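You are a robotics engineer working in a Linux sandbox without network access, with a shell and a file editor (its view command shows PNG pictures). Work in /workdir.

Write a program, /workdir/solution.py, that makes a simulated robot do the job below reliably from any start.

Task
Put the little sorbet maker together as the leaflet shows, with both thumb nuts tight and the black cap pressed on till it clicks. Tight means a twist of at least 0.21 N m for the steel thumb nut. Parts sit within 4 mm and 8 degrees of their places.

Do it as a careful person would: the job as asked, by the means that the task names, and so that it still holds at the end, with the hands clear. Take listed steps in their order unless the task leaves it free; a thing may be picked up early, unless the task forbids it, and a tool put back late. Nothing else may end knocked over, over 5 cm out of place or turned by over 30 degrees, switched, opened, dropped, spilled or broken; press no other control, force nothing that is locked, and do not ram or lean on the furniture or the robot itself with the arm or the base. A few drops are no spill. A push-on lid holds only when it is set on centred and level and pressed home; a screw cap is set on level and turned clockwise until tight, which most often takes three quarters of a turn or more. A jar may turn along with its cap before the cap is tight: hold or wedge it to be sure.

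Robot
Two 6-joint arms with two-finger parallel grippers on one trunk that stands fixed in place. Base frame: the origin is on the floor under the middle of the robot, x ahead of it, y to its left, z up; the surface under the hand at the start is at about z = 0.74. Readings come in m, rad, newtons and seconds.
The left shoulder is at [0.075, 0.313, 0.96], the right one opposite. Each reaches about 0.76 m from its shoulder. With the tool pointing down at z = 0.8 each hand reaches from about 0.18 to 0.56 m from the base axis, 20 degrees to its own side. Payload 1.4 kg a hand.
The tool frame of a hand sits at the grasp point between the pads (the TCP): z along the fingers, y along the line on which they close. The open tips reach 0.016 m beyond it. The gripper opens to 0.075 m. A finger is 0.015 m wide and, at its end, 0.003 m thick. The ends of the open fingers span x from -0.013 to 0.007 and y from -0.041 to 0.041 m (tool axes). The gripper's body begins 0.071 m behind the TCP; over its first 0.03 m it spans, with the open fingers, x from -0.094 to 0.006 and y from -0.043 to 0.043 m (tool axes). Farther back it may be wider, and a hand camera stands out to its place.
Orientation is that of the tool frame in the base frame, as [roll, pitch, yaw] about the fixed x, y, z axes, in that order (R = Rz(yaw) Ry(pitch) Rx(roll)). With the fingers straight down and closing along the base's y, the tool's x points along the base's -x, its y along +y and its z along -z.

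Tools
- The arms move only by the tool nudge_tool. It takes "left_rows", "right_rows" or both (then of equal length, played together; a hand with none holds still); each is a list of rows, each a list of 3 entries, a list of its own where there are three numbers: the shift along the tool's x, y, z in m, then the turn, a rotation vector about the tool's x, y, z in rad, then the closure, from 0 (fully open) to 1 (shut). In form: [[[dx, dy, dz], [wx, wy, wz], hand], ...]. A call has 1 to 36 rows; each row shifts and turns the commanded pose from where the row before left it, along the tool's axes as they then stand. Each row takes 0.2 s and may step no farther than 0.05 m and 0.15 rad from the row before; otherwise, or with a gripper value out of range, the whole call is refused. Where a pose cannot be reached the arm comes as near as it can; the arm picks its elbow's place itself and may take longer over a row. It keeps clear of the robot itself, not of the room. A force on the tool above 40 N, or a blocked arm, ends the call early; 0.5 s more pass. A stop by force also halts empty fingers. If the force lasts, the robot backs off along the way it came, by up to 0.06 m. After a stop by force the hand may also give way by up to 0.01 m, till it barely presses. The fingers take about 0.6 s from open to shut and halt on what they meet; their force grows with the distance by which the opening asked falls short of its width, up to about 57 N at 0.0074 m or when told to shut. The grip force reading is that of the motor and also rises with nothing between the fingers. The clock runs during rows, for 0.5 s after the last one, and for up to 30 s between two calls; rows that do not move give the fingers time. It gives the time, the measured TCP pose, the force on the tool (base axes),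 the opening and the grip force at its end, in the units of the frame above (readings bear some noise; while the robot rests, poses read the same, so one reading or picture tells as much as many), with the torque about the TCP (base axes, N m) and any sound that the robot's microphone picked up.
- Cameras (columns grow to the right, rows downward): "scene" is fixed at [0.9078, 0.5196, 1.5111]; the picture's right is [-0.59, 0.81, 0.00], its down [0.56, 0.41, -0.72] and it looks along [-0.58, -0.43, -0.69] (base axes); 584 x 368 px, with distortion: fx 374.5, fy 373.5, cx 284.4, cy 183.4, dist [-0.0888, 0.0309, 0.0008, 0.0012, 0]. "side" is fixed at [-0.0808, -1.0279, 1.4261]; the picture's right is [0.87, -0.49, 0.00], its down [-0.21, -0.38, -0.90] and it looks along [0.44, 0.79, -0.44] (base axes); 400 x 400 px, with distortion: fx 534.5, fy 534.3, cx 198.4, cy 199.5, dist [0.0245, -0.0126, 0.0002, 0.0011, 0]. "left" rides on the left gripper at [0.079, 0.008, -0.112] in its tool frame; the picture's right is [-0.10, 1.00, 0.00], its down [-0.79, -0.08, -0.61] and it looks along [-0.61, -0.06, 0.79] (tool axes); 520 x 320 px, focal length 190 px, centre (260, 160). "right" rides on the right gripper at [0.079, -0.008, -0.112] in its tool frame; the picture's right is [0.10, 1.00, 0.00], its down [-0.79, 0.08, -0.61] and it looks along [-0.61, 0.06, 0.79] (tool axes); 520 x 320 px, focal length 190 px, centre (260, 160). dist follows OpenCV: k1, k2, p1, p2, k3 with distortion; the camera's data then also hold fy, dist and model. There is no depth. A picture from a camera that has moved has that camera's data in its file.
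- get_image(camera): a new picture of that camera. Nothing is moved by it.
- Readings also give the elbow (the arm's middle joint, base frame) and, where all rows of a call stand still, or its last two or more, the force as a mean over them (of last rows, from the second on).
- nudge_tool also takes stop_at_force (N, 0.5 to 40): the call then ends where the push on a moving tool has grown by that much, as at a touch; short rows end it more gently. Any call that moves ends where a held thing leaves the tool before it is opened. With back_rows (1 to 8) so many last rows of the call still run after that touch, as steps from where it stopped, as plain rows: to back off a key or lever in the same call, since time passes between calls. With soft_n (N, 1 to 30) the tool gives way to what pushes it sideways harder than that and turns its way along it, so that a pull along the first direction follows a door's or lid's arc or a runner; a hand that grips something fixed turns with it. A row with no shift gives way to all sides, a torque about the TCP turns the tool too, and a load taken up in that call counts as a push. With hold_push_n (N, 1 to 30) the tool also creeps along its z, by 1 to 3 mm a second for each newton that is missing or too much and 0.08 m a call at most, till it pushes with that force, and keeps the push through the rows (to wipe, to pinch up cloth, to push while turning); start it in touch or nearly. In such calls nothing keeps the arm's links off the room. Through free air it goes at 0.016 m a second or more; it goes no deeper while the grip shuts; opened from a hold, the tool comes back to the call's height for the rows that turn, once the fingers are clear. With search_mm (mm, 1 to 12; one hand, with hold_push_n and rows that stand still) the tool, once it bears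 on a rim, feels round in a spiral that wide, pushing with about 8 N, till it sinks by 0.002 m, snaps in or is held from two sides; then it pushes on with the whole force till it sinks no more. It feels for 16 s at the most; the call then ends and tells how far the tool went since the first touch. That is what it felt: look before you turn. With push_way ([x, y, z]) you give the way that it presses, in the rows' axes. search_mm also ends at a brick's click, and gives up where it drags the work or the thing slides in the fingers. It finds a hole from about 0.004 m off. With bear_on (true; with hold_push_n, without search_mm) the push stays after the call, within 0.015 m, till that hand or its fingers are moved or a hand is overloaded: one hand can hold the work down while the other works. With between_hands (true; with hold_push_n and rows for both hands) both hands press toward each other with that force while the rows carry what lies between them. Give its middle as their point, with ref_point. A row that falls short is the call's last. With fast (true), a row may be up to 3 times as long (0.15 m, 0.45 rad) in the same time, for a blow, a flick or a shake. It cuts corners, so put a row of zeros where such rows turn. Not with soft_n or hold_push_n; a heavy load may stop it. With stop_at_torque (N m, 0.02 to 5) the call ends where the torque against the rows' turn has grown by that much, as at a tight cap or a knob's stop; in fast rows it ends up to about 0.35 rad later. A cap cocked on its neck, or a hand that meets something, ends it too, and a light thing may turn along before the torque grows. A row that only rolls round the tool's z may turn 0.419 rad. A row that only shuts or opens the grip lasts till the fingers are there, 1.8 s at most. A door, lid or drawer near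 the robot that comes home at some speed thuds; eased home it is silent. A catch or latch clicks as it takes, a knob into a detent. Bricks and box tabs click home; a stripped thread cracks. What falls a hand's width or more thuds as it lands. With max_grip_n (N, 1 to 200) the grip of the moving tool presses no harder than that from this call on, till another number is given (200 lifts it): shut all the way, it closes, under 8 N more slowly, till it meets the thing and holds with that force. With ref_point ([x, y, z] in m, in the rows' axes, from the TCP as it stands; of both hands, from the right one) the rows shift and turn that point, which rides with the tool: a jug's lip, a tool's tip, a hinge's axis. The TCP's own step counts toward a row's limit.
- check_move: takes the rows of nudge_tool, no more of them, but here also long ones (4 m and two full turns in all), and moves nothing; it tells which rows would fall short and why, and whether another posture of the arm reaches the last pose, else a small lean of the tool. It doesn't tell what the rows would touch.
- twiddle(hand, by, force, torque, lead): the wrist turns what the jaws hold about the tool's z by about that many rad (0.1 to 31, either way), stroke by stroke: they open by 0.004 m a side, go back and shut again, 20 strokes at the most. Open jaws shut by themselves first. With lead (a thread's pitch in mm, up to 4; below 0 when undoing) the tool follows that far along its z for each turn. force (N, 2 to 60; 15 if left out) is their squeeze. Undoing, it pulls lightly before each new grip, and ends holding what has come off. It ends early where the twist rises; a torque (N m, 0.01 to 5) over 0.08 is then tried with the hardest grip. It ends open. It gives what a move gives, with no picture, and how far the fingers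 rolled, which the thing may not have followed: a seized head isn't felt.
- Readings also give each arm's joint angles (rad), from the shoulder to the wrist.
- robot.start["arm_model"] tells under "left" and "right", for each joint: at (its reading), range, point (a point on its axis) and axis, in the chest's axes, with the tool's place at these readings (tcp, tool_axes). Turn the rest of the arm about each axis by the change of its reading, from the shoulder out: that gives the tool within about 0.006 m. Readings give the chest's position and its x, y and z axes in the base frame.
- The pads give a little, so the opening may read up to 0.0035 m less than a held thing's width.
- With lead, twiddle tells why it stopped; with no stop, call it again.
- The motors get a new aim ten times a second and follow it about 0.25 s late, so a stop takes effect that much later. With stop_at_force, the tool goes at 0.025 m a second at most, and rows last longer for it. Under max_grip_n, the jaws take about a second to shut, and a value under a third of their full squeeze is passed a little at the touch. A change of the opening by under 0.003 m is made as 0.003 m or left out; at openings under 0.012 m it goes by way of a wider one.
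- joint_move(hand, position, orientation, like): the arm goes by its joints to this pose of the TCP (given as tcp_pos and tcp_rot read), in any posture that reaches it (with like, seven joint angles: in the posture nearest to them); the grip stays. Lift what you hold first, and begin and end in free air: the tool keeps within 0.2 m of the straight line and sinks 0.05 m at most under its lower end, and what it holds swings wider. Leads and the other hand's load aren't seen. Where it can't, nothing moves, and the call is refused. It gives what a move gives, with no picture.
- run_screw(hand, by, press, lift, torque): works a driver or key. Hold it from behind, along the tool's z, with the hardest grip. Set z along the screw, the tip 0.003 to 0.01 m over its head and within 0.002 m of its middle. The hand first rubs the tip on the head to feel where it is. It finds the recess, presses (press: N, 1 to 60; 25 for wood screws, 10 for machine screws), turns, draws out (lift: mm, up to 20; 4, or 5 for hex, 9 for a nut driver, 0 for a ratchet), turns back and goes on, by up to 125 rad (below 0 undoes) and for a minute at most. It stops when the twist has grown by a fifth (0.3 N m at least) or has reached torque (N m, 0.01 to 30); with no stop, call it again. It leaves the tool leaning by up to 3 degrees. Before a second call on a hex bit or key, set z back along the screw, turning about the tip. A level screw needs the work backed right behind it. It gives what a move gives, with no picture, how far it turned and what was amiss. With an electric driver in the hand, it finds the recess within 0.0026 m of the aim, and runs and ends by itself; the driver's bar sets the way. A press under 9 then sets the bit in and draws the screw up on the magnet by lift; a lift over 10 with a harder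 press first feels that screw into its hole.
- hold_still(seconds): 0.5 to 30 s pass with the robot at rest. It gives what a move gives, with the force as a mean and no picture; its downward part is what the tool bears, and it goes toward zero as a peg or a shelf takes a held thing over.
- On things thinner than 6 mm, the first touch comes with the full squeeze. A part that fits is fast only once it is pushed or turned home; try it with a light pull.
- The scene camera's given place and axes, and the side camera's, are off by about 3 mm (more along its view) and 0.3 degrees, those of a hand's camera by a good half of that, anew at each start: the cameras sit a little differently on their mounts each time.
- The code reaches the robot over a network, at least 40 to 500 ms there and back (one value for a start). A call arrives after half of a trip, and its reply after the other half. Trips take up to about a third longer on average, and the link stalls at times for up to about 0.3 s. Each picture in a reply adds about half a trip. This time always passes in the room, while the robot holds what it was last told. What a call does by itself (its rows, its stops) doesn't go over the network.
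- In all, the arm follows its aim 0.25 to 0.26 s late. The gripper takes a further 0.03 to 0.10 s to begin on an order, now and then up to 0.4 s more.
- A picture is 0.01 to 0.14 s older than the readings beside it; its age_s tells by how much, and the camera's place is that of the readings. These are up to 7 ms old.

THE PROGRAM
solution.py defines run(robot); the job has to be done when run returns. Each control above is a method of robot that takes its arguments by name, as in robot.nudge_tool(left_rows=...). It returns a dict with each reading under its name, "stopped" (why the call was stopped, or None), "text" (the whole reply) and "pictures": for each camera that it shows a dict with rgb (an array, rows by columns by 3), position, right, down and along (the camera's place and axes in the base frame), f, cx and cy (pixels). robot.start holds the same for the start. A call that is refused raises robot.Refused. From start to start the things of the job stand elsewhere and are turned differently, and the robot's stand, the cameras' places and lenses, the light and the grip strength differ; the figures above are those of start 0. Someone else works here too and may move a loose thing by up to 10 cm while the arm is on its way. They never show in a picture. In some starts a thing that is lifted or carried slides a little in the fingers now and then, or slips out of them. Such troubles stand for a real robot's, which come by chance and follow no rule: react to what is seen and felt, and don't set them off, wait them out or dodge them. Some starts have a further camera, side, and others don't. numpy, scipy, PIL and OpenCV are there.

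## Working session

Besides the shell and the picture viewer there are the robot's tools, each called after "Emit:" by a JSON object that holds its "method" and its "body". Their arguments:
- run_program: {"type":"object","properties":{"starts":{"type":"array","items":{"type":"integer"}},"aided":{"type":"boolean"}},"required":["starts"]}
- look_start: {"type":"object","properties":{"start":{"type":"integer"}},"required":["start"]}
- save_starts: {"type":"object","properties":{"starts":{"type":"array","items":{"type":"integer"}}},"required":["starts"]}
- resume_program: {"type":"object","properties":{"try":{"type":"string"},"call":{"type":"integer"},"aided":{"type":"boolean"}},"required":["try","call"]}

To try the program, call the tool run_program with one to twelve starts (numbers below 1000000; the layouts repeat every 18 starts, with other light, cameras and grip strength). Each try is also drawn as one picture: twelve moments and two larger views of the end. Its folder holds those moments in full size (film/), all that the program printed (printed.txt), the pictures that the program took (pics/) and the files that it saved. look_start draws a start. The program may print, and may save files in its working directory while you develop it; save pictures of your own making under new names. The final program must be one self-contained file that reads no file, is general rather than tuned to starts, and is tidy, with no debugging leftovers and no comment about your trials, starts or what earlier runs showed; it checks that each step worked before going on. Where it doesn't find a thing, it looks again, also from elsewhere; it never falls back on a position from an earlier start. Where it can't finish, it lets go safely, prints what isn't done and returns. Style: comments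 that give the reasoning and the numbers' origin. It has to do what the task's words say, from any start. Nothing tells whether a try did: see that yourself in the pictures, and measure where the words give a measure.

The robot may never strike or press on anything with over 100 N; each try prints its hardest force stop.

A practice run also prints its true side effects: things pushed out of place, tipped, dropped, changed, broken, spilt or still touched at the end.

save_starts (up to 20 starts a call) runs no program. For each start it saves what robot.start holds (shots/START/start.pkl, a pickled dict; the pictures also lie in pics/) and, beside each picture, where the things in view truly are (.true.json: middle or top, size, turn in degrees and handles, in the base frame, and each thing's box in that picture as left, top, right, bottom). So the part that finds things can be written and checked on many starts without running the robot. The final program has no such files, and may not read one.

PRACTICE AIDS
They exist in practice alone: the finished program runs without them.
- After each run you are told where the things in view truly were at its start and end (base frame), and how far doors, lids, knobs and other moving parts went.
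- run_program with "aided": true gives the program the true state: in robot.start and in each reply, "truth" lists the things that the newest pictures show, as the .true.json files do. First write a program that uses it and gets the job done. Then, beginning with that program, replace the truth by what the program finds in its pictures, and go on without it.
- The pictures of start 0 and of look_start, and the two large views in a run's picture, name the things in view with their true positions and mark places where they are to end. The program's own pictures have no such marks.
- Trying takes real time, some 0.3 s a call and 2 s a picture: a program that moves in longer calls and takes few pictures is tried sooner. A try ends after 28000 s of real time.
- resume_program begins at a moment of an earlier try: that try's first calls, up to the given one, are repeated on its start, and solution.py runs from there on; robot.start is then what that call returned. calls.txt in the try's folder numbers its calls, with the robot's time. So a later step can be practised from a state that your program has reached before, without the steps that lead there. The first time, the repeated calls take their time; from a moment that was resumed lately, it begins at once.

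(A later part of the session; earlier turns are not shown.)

```bash
cd /workdir && cat src/a_math.py src/b_kin.py src/c_arm.py
```

```text
import contextlib
import copy
import dataclasses
import functools
import itertools

import cv2
import numpy as np
from scipy import sparse
from scipy.ndimage import maximum_filter1d
from scipy.sparse.csgraph import connected_components
from scipy.spatial import ConvexHull
from scipy.spatial.transform import Rotation

# ----------------------------------------------------------------------------
# Geometry helpers. A pose is a 4x4 matrix; most helpers also take stacks.
# ----------------------------------------------------------------------------
EX, EY, EZ = np.eye(3)
DEG = np.pi / 180
MM = 0.001


def unit(v):
    return v / np.maximum(np.linalg.norm(v, axis=-1, keepdims=True), 1e-12)


def norm(v):
    return np.linalg.norm(v, axis=-1)


def wrap(angle, period=2 * np.pi):
    return (angle + period / 2) % period - period / 2


def shift(*xyz):
    """Pose that shifts by a vector, or by x, y, z."""
    v = np.asarray(xyz[0] if len(xyz) == 1 else xyz, float)
    T = np.broadcast_to(np.eye(4), v.shape[:-1] + (4, 4)).copy()
    T[..., :3, 3] = v
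    return T


def spin(axis, angle):
    """Pose that turns about the coordinate axis 0, 1 or 2."""
    angle = np.asarray(angle, float)
    T = np.broadcast_to(np.eye(4), angle.shape + (4, 4)).copy()
    i, j = (axis + 1) % 3, (axis + 2) % 3
    T[..., i, i] = T[..., j, j] = np.cos(angle)
    T[..., j, i] = np.sin(angle)
    T[..., i, j] = -np.sin(angle)
    return T


def make_pose(position, R):
    T = shift(position)
    T[..., :3, :3] = R
    return T


def inv(T):
    R = np.swapaxes(T[..., :3, :3], -1, -2)
    return make_pose(-(R @ T[..., :3, 3:])[..., 0], R)


def apply(T, points):
    return points @ np.swapaxes(T[..., :3, :3], -1, -2) + (T[..., None, :3, 3] if T.ndim > 2 else T[:3, 3])


def moved(T, step):
    """T shifted by step[:3] and turned about its own origin by step[3:] (base axes)."""
    return make_pose(T[:3, 3] + step[:3], Rotation.from_rotvec(step[3:]).as_matrix() @ T[:3, :3])


def difference(A, B):
    """The step for which moved(B, step) is A."""
    return np.r_[A[:3, 3] - B[:3, 3], Rotation.from_matrix(A[:3, :3] @ B[:3, :3].T).as_rotvec()]


def carried(lever):
    """How a step of a pose shifts and turns another that is fixed to it, lever away (6x6)."""
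    return np.block([[np.eye(3), np.cross(np.eye(3), lever).T], [np.zeros((3, 3)), np.eye(3)]])


def heading(T):
    """Turn about the vertical of a pose that stands about upright."""
    return np.arctan2(T[1, 0] - T[0, 1], T[0, 0] + T[1, 1])


def tilt(T):
    return np.arccos(np.clip(T[2, 2], -1, 1))


def upright(position, yaw=0.0):
    return shift(position) @ spin(2, yaw)


def line(A, B, step=0.01, turn=0.05):
    """Poses on the straight way from A (left out) to B."""
    d = difference(B, A)
    n = max(1, int(np.ceil(max(norm(d[:3]) / step, norm(d[3:]) / turn))))
    return np.array([moved(A, d * i / n) for i in range(1, n + 1)])


def grid(reach, step):
    """Points round zero, as far as reach (one number for each axis) and step apart."""
    axes = [np.arange(-(r // step), r // step + 1) * step for r in np.asarray(reach) + 1e-9]
    return np.stack(np.meshgrid(*axes), -1).reshape(-1, len(axes))


class Trouble(Exception):
    """A step did not work; the text says what was seen or felt."""


class DeadEnd(Exception):
    """As Trouble, where trying again would not help."""


# ----------------------------------------------------------------------------
# Kinematics. Lengths and ranges are those of robot.start["arm_model"]. Both
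# arms use the same joint signs here: swing, shoulder, elbow, wrist pitch, wrist
# yaw and roll, all zero with the upper arm upright and the tool pointing ahead.
# ----------------------------------------------------------------------------
SHOULDER = {"left": np.array([0.06, 0.3, 0.96]), "right": np.array([0.06, -0.3, 0.96])}
LINKS = np.array([[0, 0, 0], [0.02, 0, 0], [0, 0, 0.264], [0.245, 0, 0.06], [0.074, 0, 0], [0, 0, 0]])
JOINT_AXES = [2, 1, 1, 1, 2, 0]
FLANGE_TO_TCP = shift(0.1663, 0, -0.044) @ spin(1, np.pi / 2)
# The elbow's lower end is where the arm is almost straight, not its stop.
Q_MIN = np.array([-2.0, -1.53, -1.15, -1.535, -1.535, -2.059])
Q_MAX = np.array([2.0, 2.05, 1.48, 1.535, 1.535, 2.059])
# Rough masses of the links after the shoulder (kg), only to shape the sag.
LINK_MASS = np.array([1.47, 0.98, 0.47, 0.40, 0.70])
GRAVITY = -9.81 * EZ
NO_LOAD = np.zeros(4)       # a load is its centre in the tool frame and its mass


def joint_frames(side, q):
    """The frames after each joint and, last, the TCP's: shape (..., 7, 4, 4)."""
    T, frames = shift(SHOULDER[side]), []
    for j in range(6):
        T = T @ shift(LINKS[j]) @ spin(JOINT_AXES[j], q[..., j])
        frames.append(T)
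    return np.stack(frames + [T @ FLANGE_TO_TCP], -3)


def forward(side, q):
    return joint_frames(side, q)[..., 6, :, :]


def jacobian(frames, point):
    """Shift of a point on the hand and turn of the hand for each joint (6x6)."""
    axes = frames[range(6), :3, JOINT_AXES]
    return np.vstack([np.cross(axes, point - frames[:6, :3, 3]).T, axes.T])


def inverse(side, T):
    """Joint angles with the elbow up; NaN where the pose is too far away."""
    F = T @ inv(FLANGE_TO_TCP)
    wrist = F[..., :3, 3] - SHOULDER[side]
    swing = np.arctan2(wrist[..., 1], wrist[..., 0])
    R = spin(2, -swing) @ F
    pitch = wrap(np.arctan2(-R[..., 2, 0], R[..., 0, 0]) - 1.2) + 1.2
    yaw = np.arcsin(np.clip(R[..., 1, 0], -1, 1))
    roll = np.arctan2(-R[..., 1, 2], R[..., 1, 1])
    x = np.hypot(wrist[..., 0], wrist[..., 1]) - LINKS[1, 0] - LINKS[4, 0] * np.cos(pitch)
    z = wrist[..., 2] + LINKS[4, 0] * np.sin(pitch)
    upper, fore = LINKS[2, 2], norm(LINKS[3])
    with np.errstate(invalid="ignore"):
        bend = np.arccos((x * x + z * z - upper ** 2 - fore ** 2) / (2 * upper * fore))
    shoulder = np.arctan2(x, z) - np.arctan2(fore * np.sin(bend), upper + fore * np.cos(bend))
    elbow = bend - np.arctan2(LINKS[3, 0], LINKS[3, 2])
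    return np.stack([swing, shoulder, elbow, pitch - shoulder - elbow, yaw, roll], -1)


def joint_room(q):
    """Distance to the nearest joint limit (rad); below zero out of reach."""
    return np.nan_to_num(np.minimum(q - Q_MIN, Q_MAX - q), nan=-1).min(-1)


def gravity_torque(frames, load=NO_LOAD, link_mass=LINK_MASS):
    """Torque of the links' weight and of a load on each joint."""
    origins = frames[..., :3, 3]
    hand = apply(frames[..., 6, :, :], np.array([[-0.04, 0, -0.09], load[:3]]))
    centres = np.concatenate([(origins[..., 1:5, :] + origins[..., 2:6, :]) / 2, hand], -2)
    masses = np.r_[link_mass, load[3]]
    torques = []
    for j, first in enumerate([0, 0, 1, 2, 3, 4]):
        moment = masses[first:] @ (centres[..., first:, :] - origins[..., j, None, :])
        torques.append((frames[..., j, :3, JOINT_AXES[j]] * np.cross(moment, GRAVITY)).sum(-1))
    return np.stack(torques, -1)


# ----------------------------------------------------------------------------
# One arm: its readings, its calibration and the rows that move it.
# ----------------------------------------------------------------------------
# How far a moving joint trails its command, and half the play of its gear
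# (rad); both measured by moving single joints to and fro under the camera.
FRICTION_LAG = np.array([5.0, 10.0, 10.0, 8.0, 7.5, 5.0]) * 1e-3
GEAR_PLAY = np.array([2.8, 0.65, 0.3, 0.2, 0.8, 0.8]) * 1e-3
# The joints' springiness (N m/rad), from how far they sag under the parts' weights.
STIFFNESS = np.array([80, 80, 80, 10, 10, 10])
# Half the play that the arm's own weight takes up, and the torque (N m) that it needs for that.
WEIGHT_PLAY = np.array([0, 5.0, 0, 2.0, 1.6, 0]) * 1e-3
PLAY_TORQUE = np.array([1, 0.3, 1, 0.08, 0.08, 1])
# Unknowns of the calibration: joint offsets, sag per N m, the place of the arm's foot and that of the camera
# on its mount. Their expected values and spreads are from fits to some thousand pictures in all postures.
OFFSET, SAG, FOOT, MOUNT = (slice(6 * i, 6 * i + 6) for i in range(4))
ERROR_MEAN = np.r_[[0, 0, -1, 0, 0, 0], [0, 0.8, 1.05, 4.2, 10.5, 45], [3, 0, -1, 0, -17, 0], [0] * 6] * 1e-3
ERROR_SPREAD = np.r_[[7, 7, 7, 45, 25, 50], [0.001, 0.15, 0.4, 0.5, 1, 10], [11, 3, 3, 3, 6, 3],
                     [1.6, 1.6, 1.6, 2, 2, 6]] * 1e-3
FULL_OPENING = 0.075


def camera_pose(picture):
    u, _, vt = np.linalg.svd(np.array([picture[axis] for axis in ("right", "down", "along")]).T)
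    return make_pose(picture["position"], u @ vt)


def camera_mount(side):
    """The hand camera's pose in the tool frame, as the readings have it."""
    sign = 1 if side == "left" else -1
    R = Rotation.from_euler("xyz", [-37.77, 0, 90 + sign * 5.6], degrees=True).as_matrix()
    return make_pose([0.079, sign * 0.0077, -0.1124], R)


class Arm:
    def __init__(self, robot, side):
        self.robot, self.side = robot, side
        self.errors = ERROR_MEAN.copy()
        self.way = np.zeros(6)      # each joint's last direction of travel, -1 to 1
        self.play = np.zeros(6)     # where each gear stands in its play, -1 to 1
        self.bias = np.zeros(6)     # command less reading, apart from friction
        self.skew = np.zeros(6)     # the camera's reading less the tool's, which is constant in the base frame
        self.closure, self.load = 0.0, NO_LOAD
        self.held = self.grip = None    # the body in the fingers, and its pose in the tool frame
        self.read(robot.start)
        self.aim = forward(side, self.q)    # the commanded pose, which no reading tells
        self.goal = self.q.copy()           # the joint angles that the command should give

    def read(self, reply):
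        side = self.side
        R = Rotation.from_euler("xyz", reply[side + "_tcp_rot"]).as_matrix()
        self.q = inverse(side, make_pose(reply[side + "_tcp_pos"], R))
        self.opening = reply[side + "_opening"]
        self.force = np.array(reply[side + "_ft_force"])
        self.torque = np.array(reply[side + "_ft_torque"])
        self.reply = reply
        extra = [l for l in reply.get('text', '').split('\n') if l and not l.startswith(('t:', 'left', 'right', 'chest'))]  #dbg
        if reply is not self.robot.start and (extra or reply['stopped']): print('   >>', reply['t'], reply['stopped'], extra, [k for k in reply if not k.startswith(('left', 'right', 'chest', 'stopped', 'text', 't', 'pictures', 'real'))])  #dbg

    def angles(self, camera):
        """The joint readings that go with a reading of the camera's pose, which is less noisy than the tool's."""
        return inverse(self.side, moved(camera, -self.skew) @ inv(camera_mount(self.side)))

    def true_frames(self, q, play):
        """Joint frames with the calibration's corrections applied."""
        e = self.errors
        torque = gravity_torque(joint_frames(self.side, q))
        frames = joint_frames(self.side, q + e[OFFSET] + e[SAG] * torque - GEAR_PLAY * play
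                              + WEIGHT_PLAY * np.tanh(torque / PLAY_TORQUE))
        foot = shift(SHOULDER[self.side])
        return moved(foot, e[FOOT]) @ inv(foot) @ frames

    def mount(self):
        return moved(camera_mount(self.side), self.errors[MOUNT])

    @property
    def frames(self):
        return self.true_frames(self.q, self.play)

    @property
    def pose(self):
        """Where the TCP truly is."""
        return self.frames[6]

    @property
    def target(self):
        """Where the TCP was last sent."""
        return self.true_frames(self.goal, self.play)[6]

    def solve(self, T, play=0.0):
        """The joint readings at which the TCP truly is at T; NaN out of reach."""
        q = inverse(self.side, T)
        for _ in range(3):
            q = inverse(self.side, forward(self.side, q) @ inv(self.true_frames(q, play)[..., 6, :, :]) @ T)
        return q

    def reach(self, T):
        """As solve, for poses that the arm has to reach."""
        q = self.solve(T, self.play)
        if not joint_room(q).min() > 0:
            raise Trouble(f"the {self.side} arm cannot reach where it has to go")
        return q

    def command(self, q, push=0.0):
        """The pose to ask for, so that the joints come to rest at q and push with these torques."""
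        # The robot makes up for the weight of its links, but not for what the hand holds.
        torque = push - gravity_torque(joint_frames(self.side, q), self.load, np.zeros(5))
        return forward(self.side, np.clip(q + self.bias + FRICTION_LAG * self.way + torque / STIFFNESS, Q_MIN, Q_MAX))

    def rows(self, path, push=0.0):
        """Rows that lead the joints through path."""
        rows = []
        for q, pushing in zip(path, np.broadcast_to(push, (len(path), 6))):
            change = q - self.goal
            self.way = np.clip(self.way + change / 0.003, -1, 1)
            self.play = np.clip(self.play + change / GEAR_PLAY, -1, 1)
            self.goal = q
            for aim in line(self.aim, self.command(q, pushing), 0.048, 0.145):
                # The robot rounds the rows; rounded here already, they add up to a known pose.
                step = difference(inv(self.aim) @ aim, np.eye(4))
                step = np.r_[step[:3].round(4), step[3:].round(3)]
                rows.append([step[:3].tolist(), step[3:].tolist(), float(self.closure)])
                self.aim = self.aim @ moved(np.eye(4), step)
        return rows

    def finger_rows(self, opening):
        """A row that only moves the fingers; it lasts till they are there."""
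        self.closure = float(np.clip(1 - opening / FULL_OPENING, 0, 1))
        return [[[0.0] * 3, [0.0] * 3, self.closure]]

    def play_rows(self, rows, **options):
        """Returns why the rows were stopped early, if they were."""
        for first in range(0, len(rows), 36):
            self.read(self.robot.nudge_tool(**{self.side + "_rows": rows[first:first + 36]}, **options))
            if stopped := self.reply["stopped"]:
                self.relax()
                return stopped
        return None

    def follow(self, path, push=0.0, **options):
        """Play a joint path, 0.2 s a point."""
        return self.play_rows(self.rows(path, push), **options)

    def run(self, path, push=0.0):
        """Play a joint path on which nothing should stop the arm."""
        if stopped := self.follow(path, push):
            raise Trouble(f"the {self.side} arm was {stopped}")

    def relax(self):
        """Command the hand to where it is; after a stop the robot has changed the command in a way of its own."""
        self.freeze()
        self.aim = self.command(self.goal)
        self.resync()

    def pressing(self):
        """The joint torques that press the held part down with one newton."""
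        return -jacobian(self.frames, (self.pose @ self.grip)[:3, 3])[2]

    def learn(self):
        """In free air, take a little of what the joints still miss into the next commands; most of it is chance."""
        self.bias += 0.1 * np.clip(self.goal - self.q, -0.015, 0.015)

    def resync(self):
        """Make sure of the commanded pose: unlike the rows, joint_move takes it as a whole."""
        angles = Rotation.from_matrix(self.aim[:3, :3]).as_euler("xyz")
        with contextlib.suppress(self.robot.Refused):
            self.read(self.robot.joint_move(hand=self.side, position=self.aim[:3, 3].tolist(),
                                            orientation=angles.tolist(), like=self.reply[self.side + "_joint angles"]))

    def glide(self, corners, pace=0.13):
        """Straight joint moves from corner to corner, each begun and ended gently."""
        path = [self.goal]
        for q in corners:
            n = int(np.ceil(np.abs(q - path[-1]).max() / pace)) + 3
            speeds = np.minimum(np.minimum(np.arange(n) + 0.7, np.arange(n)[::-1] + 0.3) / 2.5, 1)
            path += list(path[-1] + np.outer(np.cumsum(speeds) / speeds.sum(), q - path[-1]))
        return self.follow(path[1:])

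    def freeze(self):
        """Command the joints to where they are, so that friction holds those that are not moved next."""
        self.goal, self.way = self.q.copy(), np.zeros(6)

    def straight(self, T, step=0.008):
        """The joint path on which the TCP goes straight from its target to T."""
        return self.reach(line(self.target, T, step, 6 * step))
```

```bash
cd /workdir && cat src/d_view.py src/e_shape.py
```

```text
# ----------------------------------------------------------------------------
# Pictures of the hand cameras, and the calibration of the arms from them.
# ----------------------------------------------------------------------------
# A finger in slices from its tip: z, from x, to x, thickness (tool frame, mm).
FINGER = np.array([[16, -5, 1, 3], [0, -14, 7, 7], [-55, -64, 13, 25], [-69, -94, 13, 27]]) * MM


def gripper_corners(opening):
    """Corners of the two fingers and of the gripper's body (tool frame)."""
    finger = np.array([[x, opening / 2 + y, z] for z, *xs, thick in FINGER for x in xs for y in (0, thick)])
    body = np.array(list(itertools.product([-0.094, 0.01], [-0.043, 0.043], [-0.069, -0.105])))
    return [finger, finger * [1, -1, 1], body]


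GREEN, RED, BLACK = range(3)
# What the calibration leaves unexplained in a picture's pose (m, rad): in its own postures, and in far other ones.
VIEW_SPREAD = np.array([0.4 * MM] * 3 + [0.0008] * 3)
LOOSE_VIEW = np.array([2.5 * MM] * 3 + [0.008] * 3)


class View:
    """A picture of a hand's camera, with the state of the arm when it was taken."""

    def __init__(self, arm, picture):
        self.arm, self.rgb, self.f = arm, picture["rgb"], picture["f"]
        # Array indices count from the middle of the first pixel.
        self.centre = np.array([picture["cx"], picture["cy"]]) - 0.5
        self.reading = camera_pose(picture)
        self.skew = difference(self.reading, forward(arm.side, arm.q) @ camera_mount(arm.side))
        self.q, self.play, self.opening = arm.angles(self.reading), arm.play.copy(), arm.opening
        self.rest = np.zeros(6)
        self.place(self.rest)
        self.spread, self.blockers = VIEW_SPREAD, []
        self.clear = cv2.erode(self.free_mask(4), np.ones((5, 5)), borderValue=0)
        # Lightness and colour; the colour counts extra, as green on grey differs in little else.
        smooth = cv2.GaussianBlur(self.rgb.astype(np.float32), (0, 0), 0.6)
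        self.colour = cv2.cvtColor(smooth, cv2.COLOR_RGB2YCrCb) * np.float32([1, 1.5, 1.5])
        # How green, red and black each pixel is, up to 255. Wood has under 2.2 times as much red as green.
        r, g, b = np.moveaxis(smooth, 2, 0)
        tints = 14 * (g - r) / (r + g + 20) - 0.7, 8 * (r - 2.2 * g) / (r + g + b + 20) - 0.25, 2.5 - smooth.max(2) / 35
        self.tints = np.uint8(255 * np.clip(np.dstack(tints), 0, 1))
        self.faint = 5.0        # step in colour per pixel at which an edge counts half
        self.field = cv2.GaussianBlur(edge_field(self.colour, self.faint) * (self.clear > 0)[..., None], (0, 0), 0.8)

    def place(self, rest):
        """Set the camera's pose from the calibration and a small rest beyond it."""
        self.frames = self.arm.true_frames(self.q, self.play)
        self.camera = moved(self.frames[6] @ self.arm.mount(), rest)
        self.tool = self.camera @ inv(self.arm.mount())

    def set_camera(self, camera):
        self.rest = difference(camera, self.frames[6] @ self.arm.mount())
        self.place(self.rest)

    def by_errors(self):
        """Derivative of the camera's pose by the arm's calibration unknowns."""
        position, R = self.camera[:3, 3], self.tool[:3, :3]
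        joints = jacobian(self.frames, position)
        foot = carried(position - SHOULDER[self.arm.side])
        return np.hstack([joints, joints * gravity_torque(self.frames), foot, np.kron(np.eye(2), R)])

    def project(self, points):
        """Pixels and depths of points in the base frame."""
        c = (points - self.camera[:3, 3]) @ self.camera[:3, :3]
        return c[..., :2] / np.maximum(c[..., 2:], 1e-3) * self.f + self.centre, c[..., 2]

    def rays(self, pixels):
        c = np.concatenate([(pixels - self.centre) / self.f, np.ones(pixels.shape[:-1] + (1,))], -1)
        return unit(c @ self.camera[:3, :3].T)

    def by_point(self, points):
        """Derivative of the pixels by the points: shape (n, 2, 3)."""
        R = self.camera[:3, :3]
        c = (points - self.camera[:3, 3]) @ R
        z = np.maximum(c[:, 2], 1e-3)[:, None, None]
        return self.f / z * (R.T[None, :2] - c[:, :2, None] / z * R[:, 2])

    def free_mask(self, margin):
        """Nonzero where the hand's own gripper does not cover the picture."""
        mask = np.full(self.rgb.shape[:2], 255, np.uint8)
        for corners in gripper_corners(self.opening):
            pixels = self.project(apply(self.tool, corners))[0]
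            cv2.fillConvexPoly(mask, cv2.convexHull(np.round(pixels).astype(np.int32)), 0)
        mask[280:, 150:370] = 0     # the wrist behind the body
        return cv2.erode(mask, cv2.getStructuringElement(cv2.MORPH_ELLIPSE, (2 * margin + 1,) * 2))


def find_features(view):
    sift = cv2.SIFT_create(1500, contrastThreshold=0.02, enable_precise_upscale=True)
    keys, codes = sift.detectAndCompute(cv2.cvtColor(view.rgb, cv2.COLOR_RGB2GRAY), view.free_mask(9))
    return np.array([key.pt for key in keys]), np.sqrt(codes / codes.sum(1, keepdims=True))


def match_features(a, b, features_a, features_b, gate):
    """Index pairs of like features whose rays pass each other within gate (rad)."""
    (pixels_a, codes_a), (pixels_b, codes_b) = features_a, features_b
    rays_a, rays_b = a.rays(pixels_a), b.rays(pixels_b)
    base = unit(b.camera[:3, 3] - a.camera[:3, 3])
    possible = ((np.abs(unit(np.cross(base, rays_a)) @ rays_b.T) < gate) & (rays_a @ rays_b.T > 0.5)
                & ((rays_a @ base)[:, None] - rays_b @ base > -gate))
    cost = np.where(possible, 2 - 2 * codes_a @ codes_b.T, 4)
    best, second = np.partition(cost, 1, axis=1)[:, :2].T
    partner = cost.argmin(1)
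    i = np.flatnonzero((best < 0.64 * second) & (best < 0.22) & (cost.argmin(0)[partner] == np.arange(len(cost))))
    j = partner[i]
    if gate > 0.05:
        # While the poses are still degrees off, the pairs must agree among themselves.
        if len(i) < 15:
            return i[:0], j[:0]
        _, agree = cv2.findEssentialMat((pixels_a[i] - a.centre) / a.f, (pixels_b[j] - b.centre) / b.f, np.eye(3),
                                        cv2.USAC_ACCURATE, 0.999, 0.8 / a.f)
        keep = agree[:, 0] > 0 if agree is not None and agree.sum() >= 12 else np.zeros(len(i), bool)
        i, j = i[keep], j[keep]
    return i, j


def feature_tracks(views, features, gate):
    """Features that show the same point: view index, point index and pixel of each."""
    starts = np.cumsum([0] + [len(pixels) for pixels, _ in features])
    links = [np.zeros((0, 2), int)]
    for m, n in itertools.combinations(range(len(views)), 2):
        if views[m].camera[:3, 2] @ views[n].camera[:3, 2] > 0.4:
            i, j = match_features(views[m], views[n], features[m], features[n], gate)
            links.append(np.c_[i + starts[m], j + starts[n]])
    links = np.vstack(links)
    graph = sparse.coo_matrix((np.ones(len(links)), links.T), shape=(starts[-1],) * 2)
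    count, point = connected_components(graph, directed=False)
    view = np.repeat(np.arange(len(views)), np.diff(starts))
    size = np.bincount(point)
    distinct = np.bincount(np.unique(point * len(views) + view) // len(views), minlength=count)
    keep = (size[point] >= 2) & (distinct[point] == size[point])
    return view[keep], np.unique(point[keep], return_inverse=True)[1], np.vstack([f[0] for f in features])[keep]


def feature_equations(views, tracks, scale):
    """Normal equations for the cameras' poses, the points triangulated and taken out."""
    view, point, pixels = tracks
    count = point.max() + 1
    origin = np.array([v.camera[:3, 3] for v in views])[view]

    def per_point(values):
        total = np.zeros((count,) + values.shape[1:])
        np.add.at(total, point, values)
        return total

    rays, miss, by_point = np.zeros((len(view), 3)), np.zeros((len(view), 2)), np.zeros((len(view), 2, 3))
    for k, v in enumerate(views):
        rays[view == k] = v.rays(pixels[view == k])
    across = np.eye(3) - rays[:, :, None] * rays[:, None]
    points = np.linalg.solve(per_point(across) + 1e-7 * np.eye(3), per_point(across @ origin[..., None]))[..., 0]
    depth = np.zeros(len(view))
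    for repeat in range(3):
        for k, v in enumerate(views):
            own = view == k
            seen, depth[own] = v.project(points[point[own]])
            miss[own], by_point[own] = seen - pixels[own], v.by_point(points[point[own]])
        in_front = per_point(1.0 * ((depth < 0.08) | (depth > 20)))[point] == 0
        weight = in_front / (1 + (miss ** 2).sum(1) / scale ** 2) ** 2 / 0.3 ** 2
        weighted = np.swapaxes(by_point, 1, 2) * weight[:, None, None]
        spread = np.linalg.inv(per_point(weighted @ by_point) + 0.01 * np.eye(3))
        step = -(spread @ per_point(weighted @ miss[..., None]))[..., 0]
        if repeat < 2:
            points += step
    miss += (by_point @ step[point][..., None])[..., 0]
    by_camera = np.concatenate([-by_point, np.cross(by_point, (points[point] - origin)[:, None])], 2)
    weighted = np.swapaxes(by_camera, 1, 2) * weight[:, None, None]
    coupling = np.zeros((len(views), 6, count, 3))
    coupling[view, :, point, :] = weighted @ by_point
    coupling = coupling.reshape(-1, count, 3)
    H = -np.einsum("apj,pjk->apk", coupling, spread).reshape(len(coupling), -1) @ coupling.reshape(len(coupling), -1).T
    g = np.zeros(6 * len(views))
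    for k in range(len(views)):
        own, block = view == k, slice(6 * k, 6 * k + 6)
        H[block, block] += (weighted[own] @ by_camera[own]).sum(0)
        g[block] = (weighted[own] @ miss[own][..., None]).sum(0)[:, 0]
    return H, g


# The spread of a body's pose when it stands on the table.
STANDING = np.array([0.05, 0.05, 0.5 * MM, 0.003, 0.003, 0.5])


def adjust(arms, views, H, g, bodies=()):
    """One step of the arms' error models, from normal equations for the cameras and for bodies on the table."""
    size, count = len(ERROR_MEAN) * len(arms), len(views)
    A = np.hstack([np.zeros((len(g), size)), np.eye(len(g))])
    for k, view in enumerate(views):
        first = len(ERROR_MEAN) * arms.index(view.arm)
        A[6 * k:6 * k + 6, first:first + len(ERROR_MEAN)] = view.by_errors()
    standing = [difference(b.pose, upright([*b.position[:2], TABLE], heading(b.pose))) for b in bodies]
    off = np.concatenate([arm.errors - ERROR_MEAN for arm in arms] + [view.rest for view in views] + standing)
    stiffness = np.concatenate([ERROR_SPREAD] * len(arms) + [VIEW_SPREAD] * count + [STANDING] * len(bodies)) ** -2
    step = -np.linalg.solve(A.T @ H @ A + np.diag(stiffness), A.T @ g + stiffness * off)
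    for arm, change in zip(arms, np.split(step[:size], len(arms))):
        arm.errors = arm.errors + change
    changes = step[size:].reshape(-1, 6)
    for view, change in zip(views, changes):
        view.rest = view.rest + change
        view.place(view.rest)
    for body, change in zip(bodies, changes[count:]):
        body.pose = moved(body.pose, change)


def calibrate(arms, views):
    """Fit both arms' error models to the features that the pictures share; returns these."""
    for arm in arms:
        arm.skew = np.mean([view.skew for view in views if view.arm is arm], 0)
    for view in views:
        view.q = view.arm.angles(view.reading)
        view.place(view.rest)
    features = [find_features(view) for view in views]
    # The first matches allow for the 6 degrees by which the readings may be off.
    for gate, scales in ((0.14, (8, 6, 4, 3, 2, 1.5, 1, 1)), (0.008, (1, 0.8, 0.8, 0.8))):
        tracks = feature_tracks(views, features, gate)
        if len(tracks[0]) < 50:
            raise Trouble("the pictures show too little to calibrate the arms")
        for scale in scales:
            adjust(arms, views, *feature_equations(views, tracks, scale))
    return tracks


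def level(arms, views, tracks, bodies):
    """Calibrate on, with bodies that stand on the table; that also makes the table level, at its nominal height."""
    for reach in (2, 1.5, 1, 1):
        # The shapes are a few tenths of a millimetre off all over, so their many edges count less.
        H, g = (0.03 * part for part in edge_equations(views, bodies, (), reach))
        by_features, pull = feature_equations(views, tracks, 0.8)
        H[:len(pull), :len(pull)] += by_features
        g[:len(pull)] += pull
        adjust(arms, views, H, g, bodies)

# ----------------------------------------------------------------------------
# Shapes: the edges that a picture should show of a thing, and what it hides.
# ----------------------------------------------------------------------------
class Shape:
    """A thing made of turned and prismatic pieces; sizes are given in mm."""

    def __init__(self, name, spacing=1.5, folds=0):
        self.name, self.spacing = name, spacing * MM
        self.folds = folds      # how often it looks the same in a full turn; 0 if it is round
        self.points, self.tangents = np.zeros((0, 3)), np.zeros((0, 3))
        self.walls, self.discs, self.blocks, self.pinches, self.spots = [], [], [], [], {}
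        self.low, self.high = np.full(3, np.inf), np.full(3, -np.inf)

    def add(self, points, tangents):
        self.points = np.vstack([self.points, points])
        self.tangents = np.vstack([self.tangents, np.broadcast_to(tangents, points.shape)])
        return self.cover(points)

    def cover(self, points):
        self.low, self.high = np.minimum(self.low, points.min(0)), np.maximum(self.high, points.max(0))
        return self

    @property
    def middle(self):
        return (self.low + self.high) / 2

    def shares(self, length):
        n = max(2, round(length / self.spacing))
        return (np.arange(n) + 0.5) / n

    def edge(self, a, b):
        a, b = np.array(a) * MM, np.array(b) * MM
        return self.add(a + np.outer(self.shares(norm(b - a)), b - a), unit(b - a))

    def outline(self, corners, z):
        for a, b in zip(corners, np.roll(corners, -1, 0)):
            self.edge([*a, z], [*b, z])
        return self

    def circle(self, radius, z, at=(0, 0)):
        angle = 2 * np.pi * self.shares(2 * np.pi * radius * MM)
        ring = np.c_[np.cos(angle), np.sin(angle), 0 * angle]
        return self.add((radius * ring + [*at, z]) * MM, np.cross(EZ, ring))

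    def turned(self, profile, at=(0, 0), smooth=()):
        """A piece turned about z from (radius, z) points; smooth ones show no edge."""
        for i, (radius, z) in enumerate(profile):
            if radius > 0 and i not in smooth:
                self.circle(radius, z, at)
        for (r0, z0), (r1, z1) in itertools.pairwise(np.array(profile) * MM):
            (self.discs if z0 == z1 else self.walls).append((np.array([*at, 0]) * MM, r0, z0, r1, z1))
        return self

    def prism(self, corners, z0, z1):
        self.outline(corners, z0).outline(corners, z1)
        for corner in corners:
            self.edge([*corner, z0], [*corner, z1])
        return self.block(np.array([[*corner, z] for corner in corners for z in (z0, z1)]) * MM)

    def box(self, x, y, z):
        return self.prism(rectangle(x, y), *z)

    def block(self, corners):
        """A convex piece (m) that hides things but adds no edges."""
        self.blocks.append(np.unique(ConvexHull(corners).equations.round(6), axis=0))
        return self.cover(corners)

    def slab(self, x, y, z):
        return self.block(np.array(list(itertools.product(x, y, z))) * MM)

    def paint(self, tint, spots):
        """Spots inside the thing that show this tint from every side."""
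        self.spots[tint] = np.array(spots) * MM
        return self

    def skin(self):
        """Points about a centimetre apart on the edges and round walls."""
        ring = np.array([[np.cos(a), np.sin(a), 0] for a in np.arange(0, 360, 15) * DEG])
        points = np.vstack([self.points] + [at + (r0 + (r1 - r0) * s) * ring + (z0 + (z1 - z0) * s) * EZ
                                            for at, r0, z0, r1, z1 in self.walls for s in np.linspace(0, 1, 10)])
        return points[np.unique(np.floor(points / 0.012), axis=0, return_index=True)[1]]

    def pinch(self, centre, axes, width, cost=0.0):
        """A place to grip: its middle, the lines on which the fingers may close there, and its width."""
        for axis in np.atleast_2d(axes):
            self.pinches.append((np.array(centre) * MM, axis, width * MM, cost))
        return self

    def edges_from(self, eye):
        """Sharp edges and the outlines of round walls as seen from eye (own frame)."""
        points, tangents = [self.points], [self.tangents]
        for at, r0, z0, r1, z1 in self.walls:
            x, y, z = eye - at
            share = (r0 + (r1 - r0) * (z - z0) / (z1 - z0)) / np.hypot(x, y)
            if z1 > z0 and abs(share) < 1:
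                for angle in np.arctan2(y, x) + np.arccos(share) * np.array([-1, 1]):
                    out = np.array([np.cos(angle), np.sin(angle), 0])
                    a, b = at + r0 * out + z0 * EZ, at + r1 * out + z1 * EZ
                    points.append(a + np.outer(self.shares(norm(b - a)), b - a))
                    tangents.append(np.broadcast_to(unit(b - a), points[-1].shape))
        return np.vstack(points), np.vstack(tangents)

    def hides(self, eye, points):
        """Which points lie behind this shape as seen from eye (own frame)."""
        ray = points - eye
        end = 1 - 1.2 * MM / norm(ray)      # a point on the surface does not hide itself
        hidden = np.zeros(len(points), bool)
        with np.errstate(divide="ignore", invalid="ignore"):
            for at, r0, z0, r1, z1 in self.walls:
                e, slope = eye - at, (r1 - r0) / (z1 - z0)
                radius = r0 + slope * (e[2] - z0)
                a = ray[:, 0] ** 2 + ray[:, 1] ** 2 - (slope * ray[:, 2]) ** 2
                b = ray[:, :2] @ e[:2] - radius * slope * ray[:, 2]
                root = np.sqrt(b * b - a * (e[:2] @ e[:2] - radius ** 2))
                for t in ((-b - root) / a, (-b + root) / a):
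                    z = e[2] + t * ray[:, 2]
                    hidden |= (t > 0) & (t < end) & ((z - z0) * (z - z1) < 0)
            for at, r0, z, r1, _ in self.discs:
                t = (z - eye[2]) / ray[:, 2]
                radius = norm((eye - at + t[:, None] * ray)[:, :2])
                hidden |= (t > 0) & (t < end) & ((radius - r0) * (radius - r1) < 0)
            for faces in self.blocks:
                speed = ray @ faces[:, :3].T
                t = -(faces[:, :3] @ eye + faces[:, 3] + 0.1 * MM) / speed
                hidden |= np.where(speed < 0, t, 0).max(1) < np.minimum(np.where(speed >= 0, t, 1).min(1), end)
        return hidden

    def distance(self, points):
        """Distance of points (own frame) from the surface; below zero inside a block."""
        least = np.full(len(points), np.inf)
        for at, r0, z0, r1, z1 in self.walls + self.discs:
            r, z = np.hypot(points[:, 0] - at[0], points[:, 1] - at[1]) - r0, points[:, 2] - z0
            t = np.clip((r * (r1 - r0) + z * (z1 - z0)) / ((r1 - r0) ** 2 + (z1 - z0) ** 2), 0, 1)
            least = np.minimum(least, np.hypot(r - t * (r1 - r0), z - t * (z1 - z0)))
        for faces in self.blocks:
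            least = np.minimum(least, (faces[:, :3] @ points.T + faces[:, 3:]).max(0))
        return least


def rectangle(x, y):
    """Corners from two ranges; a single number is a width about zero."""
    (x0, x1), (y0, y1) = ((-v / 2, v / 2) if np.isscalar(v) else v for v in (x, y))
    return np.array([[x0, y0], [x1, y0], [x1, y1], [x0, y1]])


def hexagon(across_flats):
    angle = np.arange(6) * 60 * DEG
    return across_flats / np.sqrt(3) * np.c_[np.cos(angle), np.sin(angle)]


class Body:
    """A shape at a pose.

    For a fit it also has the pose at which it is expected (in the frame of its base, if it rides
    on one) and the spread (m, rad; base axes) that it may have about that.
    """

    def __init__(self, shape, pose, spread=None, expected=None, base=None):
        self.shape, self.pose, self.spread = shape, pose, spread
        self.expected, self.base = pose if expected is None else expected, base
        self.score = self.seen = 0.0
        self.lost = False       # whether it has to be looked for anew

    @property
    def position(self):
        return self.pose[:3, 3]


def in_sight(view, points, bodies):
    """Which points are in the picture and hidden neither by bodies nor by a hand."""
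    pixels, depth = view.project(points)
    keep = (depth > 0.02) & (sample(view.clear, pixels) > 252)
    eye = view.camera[:3, 3]
    rays = unit(points - eye)
    for body in [*bodies, *view.blockers]:
        # Only rays that pass through the ball round a body need the exact test.
        middle = apply(body.pose, body.shape.middle) - eye
        near = keep & (middle @ middle - np.maximum(rays @ middle, 0) ** 2 < norm(body.shape.high - body.shape.low) ** 2 / 4)
        if near.any():
            back = inv(body.pose)
            keep[near] = ~body.shape.hides(apply(back, eye), apply(back, points[near]))
    return keep


def visible_edges(view, body, others):
    """Edge points of body in sight: points, pixels, normals in the picture, weights."""
    points, tangents = body.shape.edges_from(apply(inv(body.pose), view.camera[:3, 3]))
    points, tangents = apply(body.pose, points), tangents @ body.pose[:3, :3].T
    keep = in_sight(view, points, [body, *others])
    points, pixels = points[keep], view.project(points[keep])[0]
    along = (view.by_point(points) @ tangents[keep][..., None])[..., 0]
    # Points that crowd in the picture tell no more than one every 3 pixels would.
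    weights = np.minimum(norm(along) * body.shape.spacing / 3, 1)
    return points, pixels, unit(along)[:, ::-1] * [1, -1], weights


def sample(image, pixels):
    """Bilinear look-up; zero outside the picture."""
    flat = pixels.reshape(-1, 2).astype(np.float32)
    grid = np.pad(flat, ((0, -len(flat) % 1024 or 1024), (0, 0))).reshape(-1, 1024, 2)
    values = cv2.remap(image, grid, None, cv2.INTER_LINEAR)
    return values.reshape(-1, *image.shape[2:])[:len(flat)].reshape(pixels.shape[:-1] + image.shape[2:])
```

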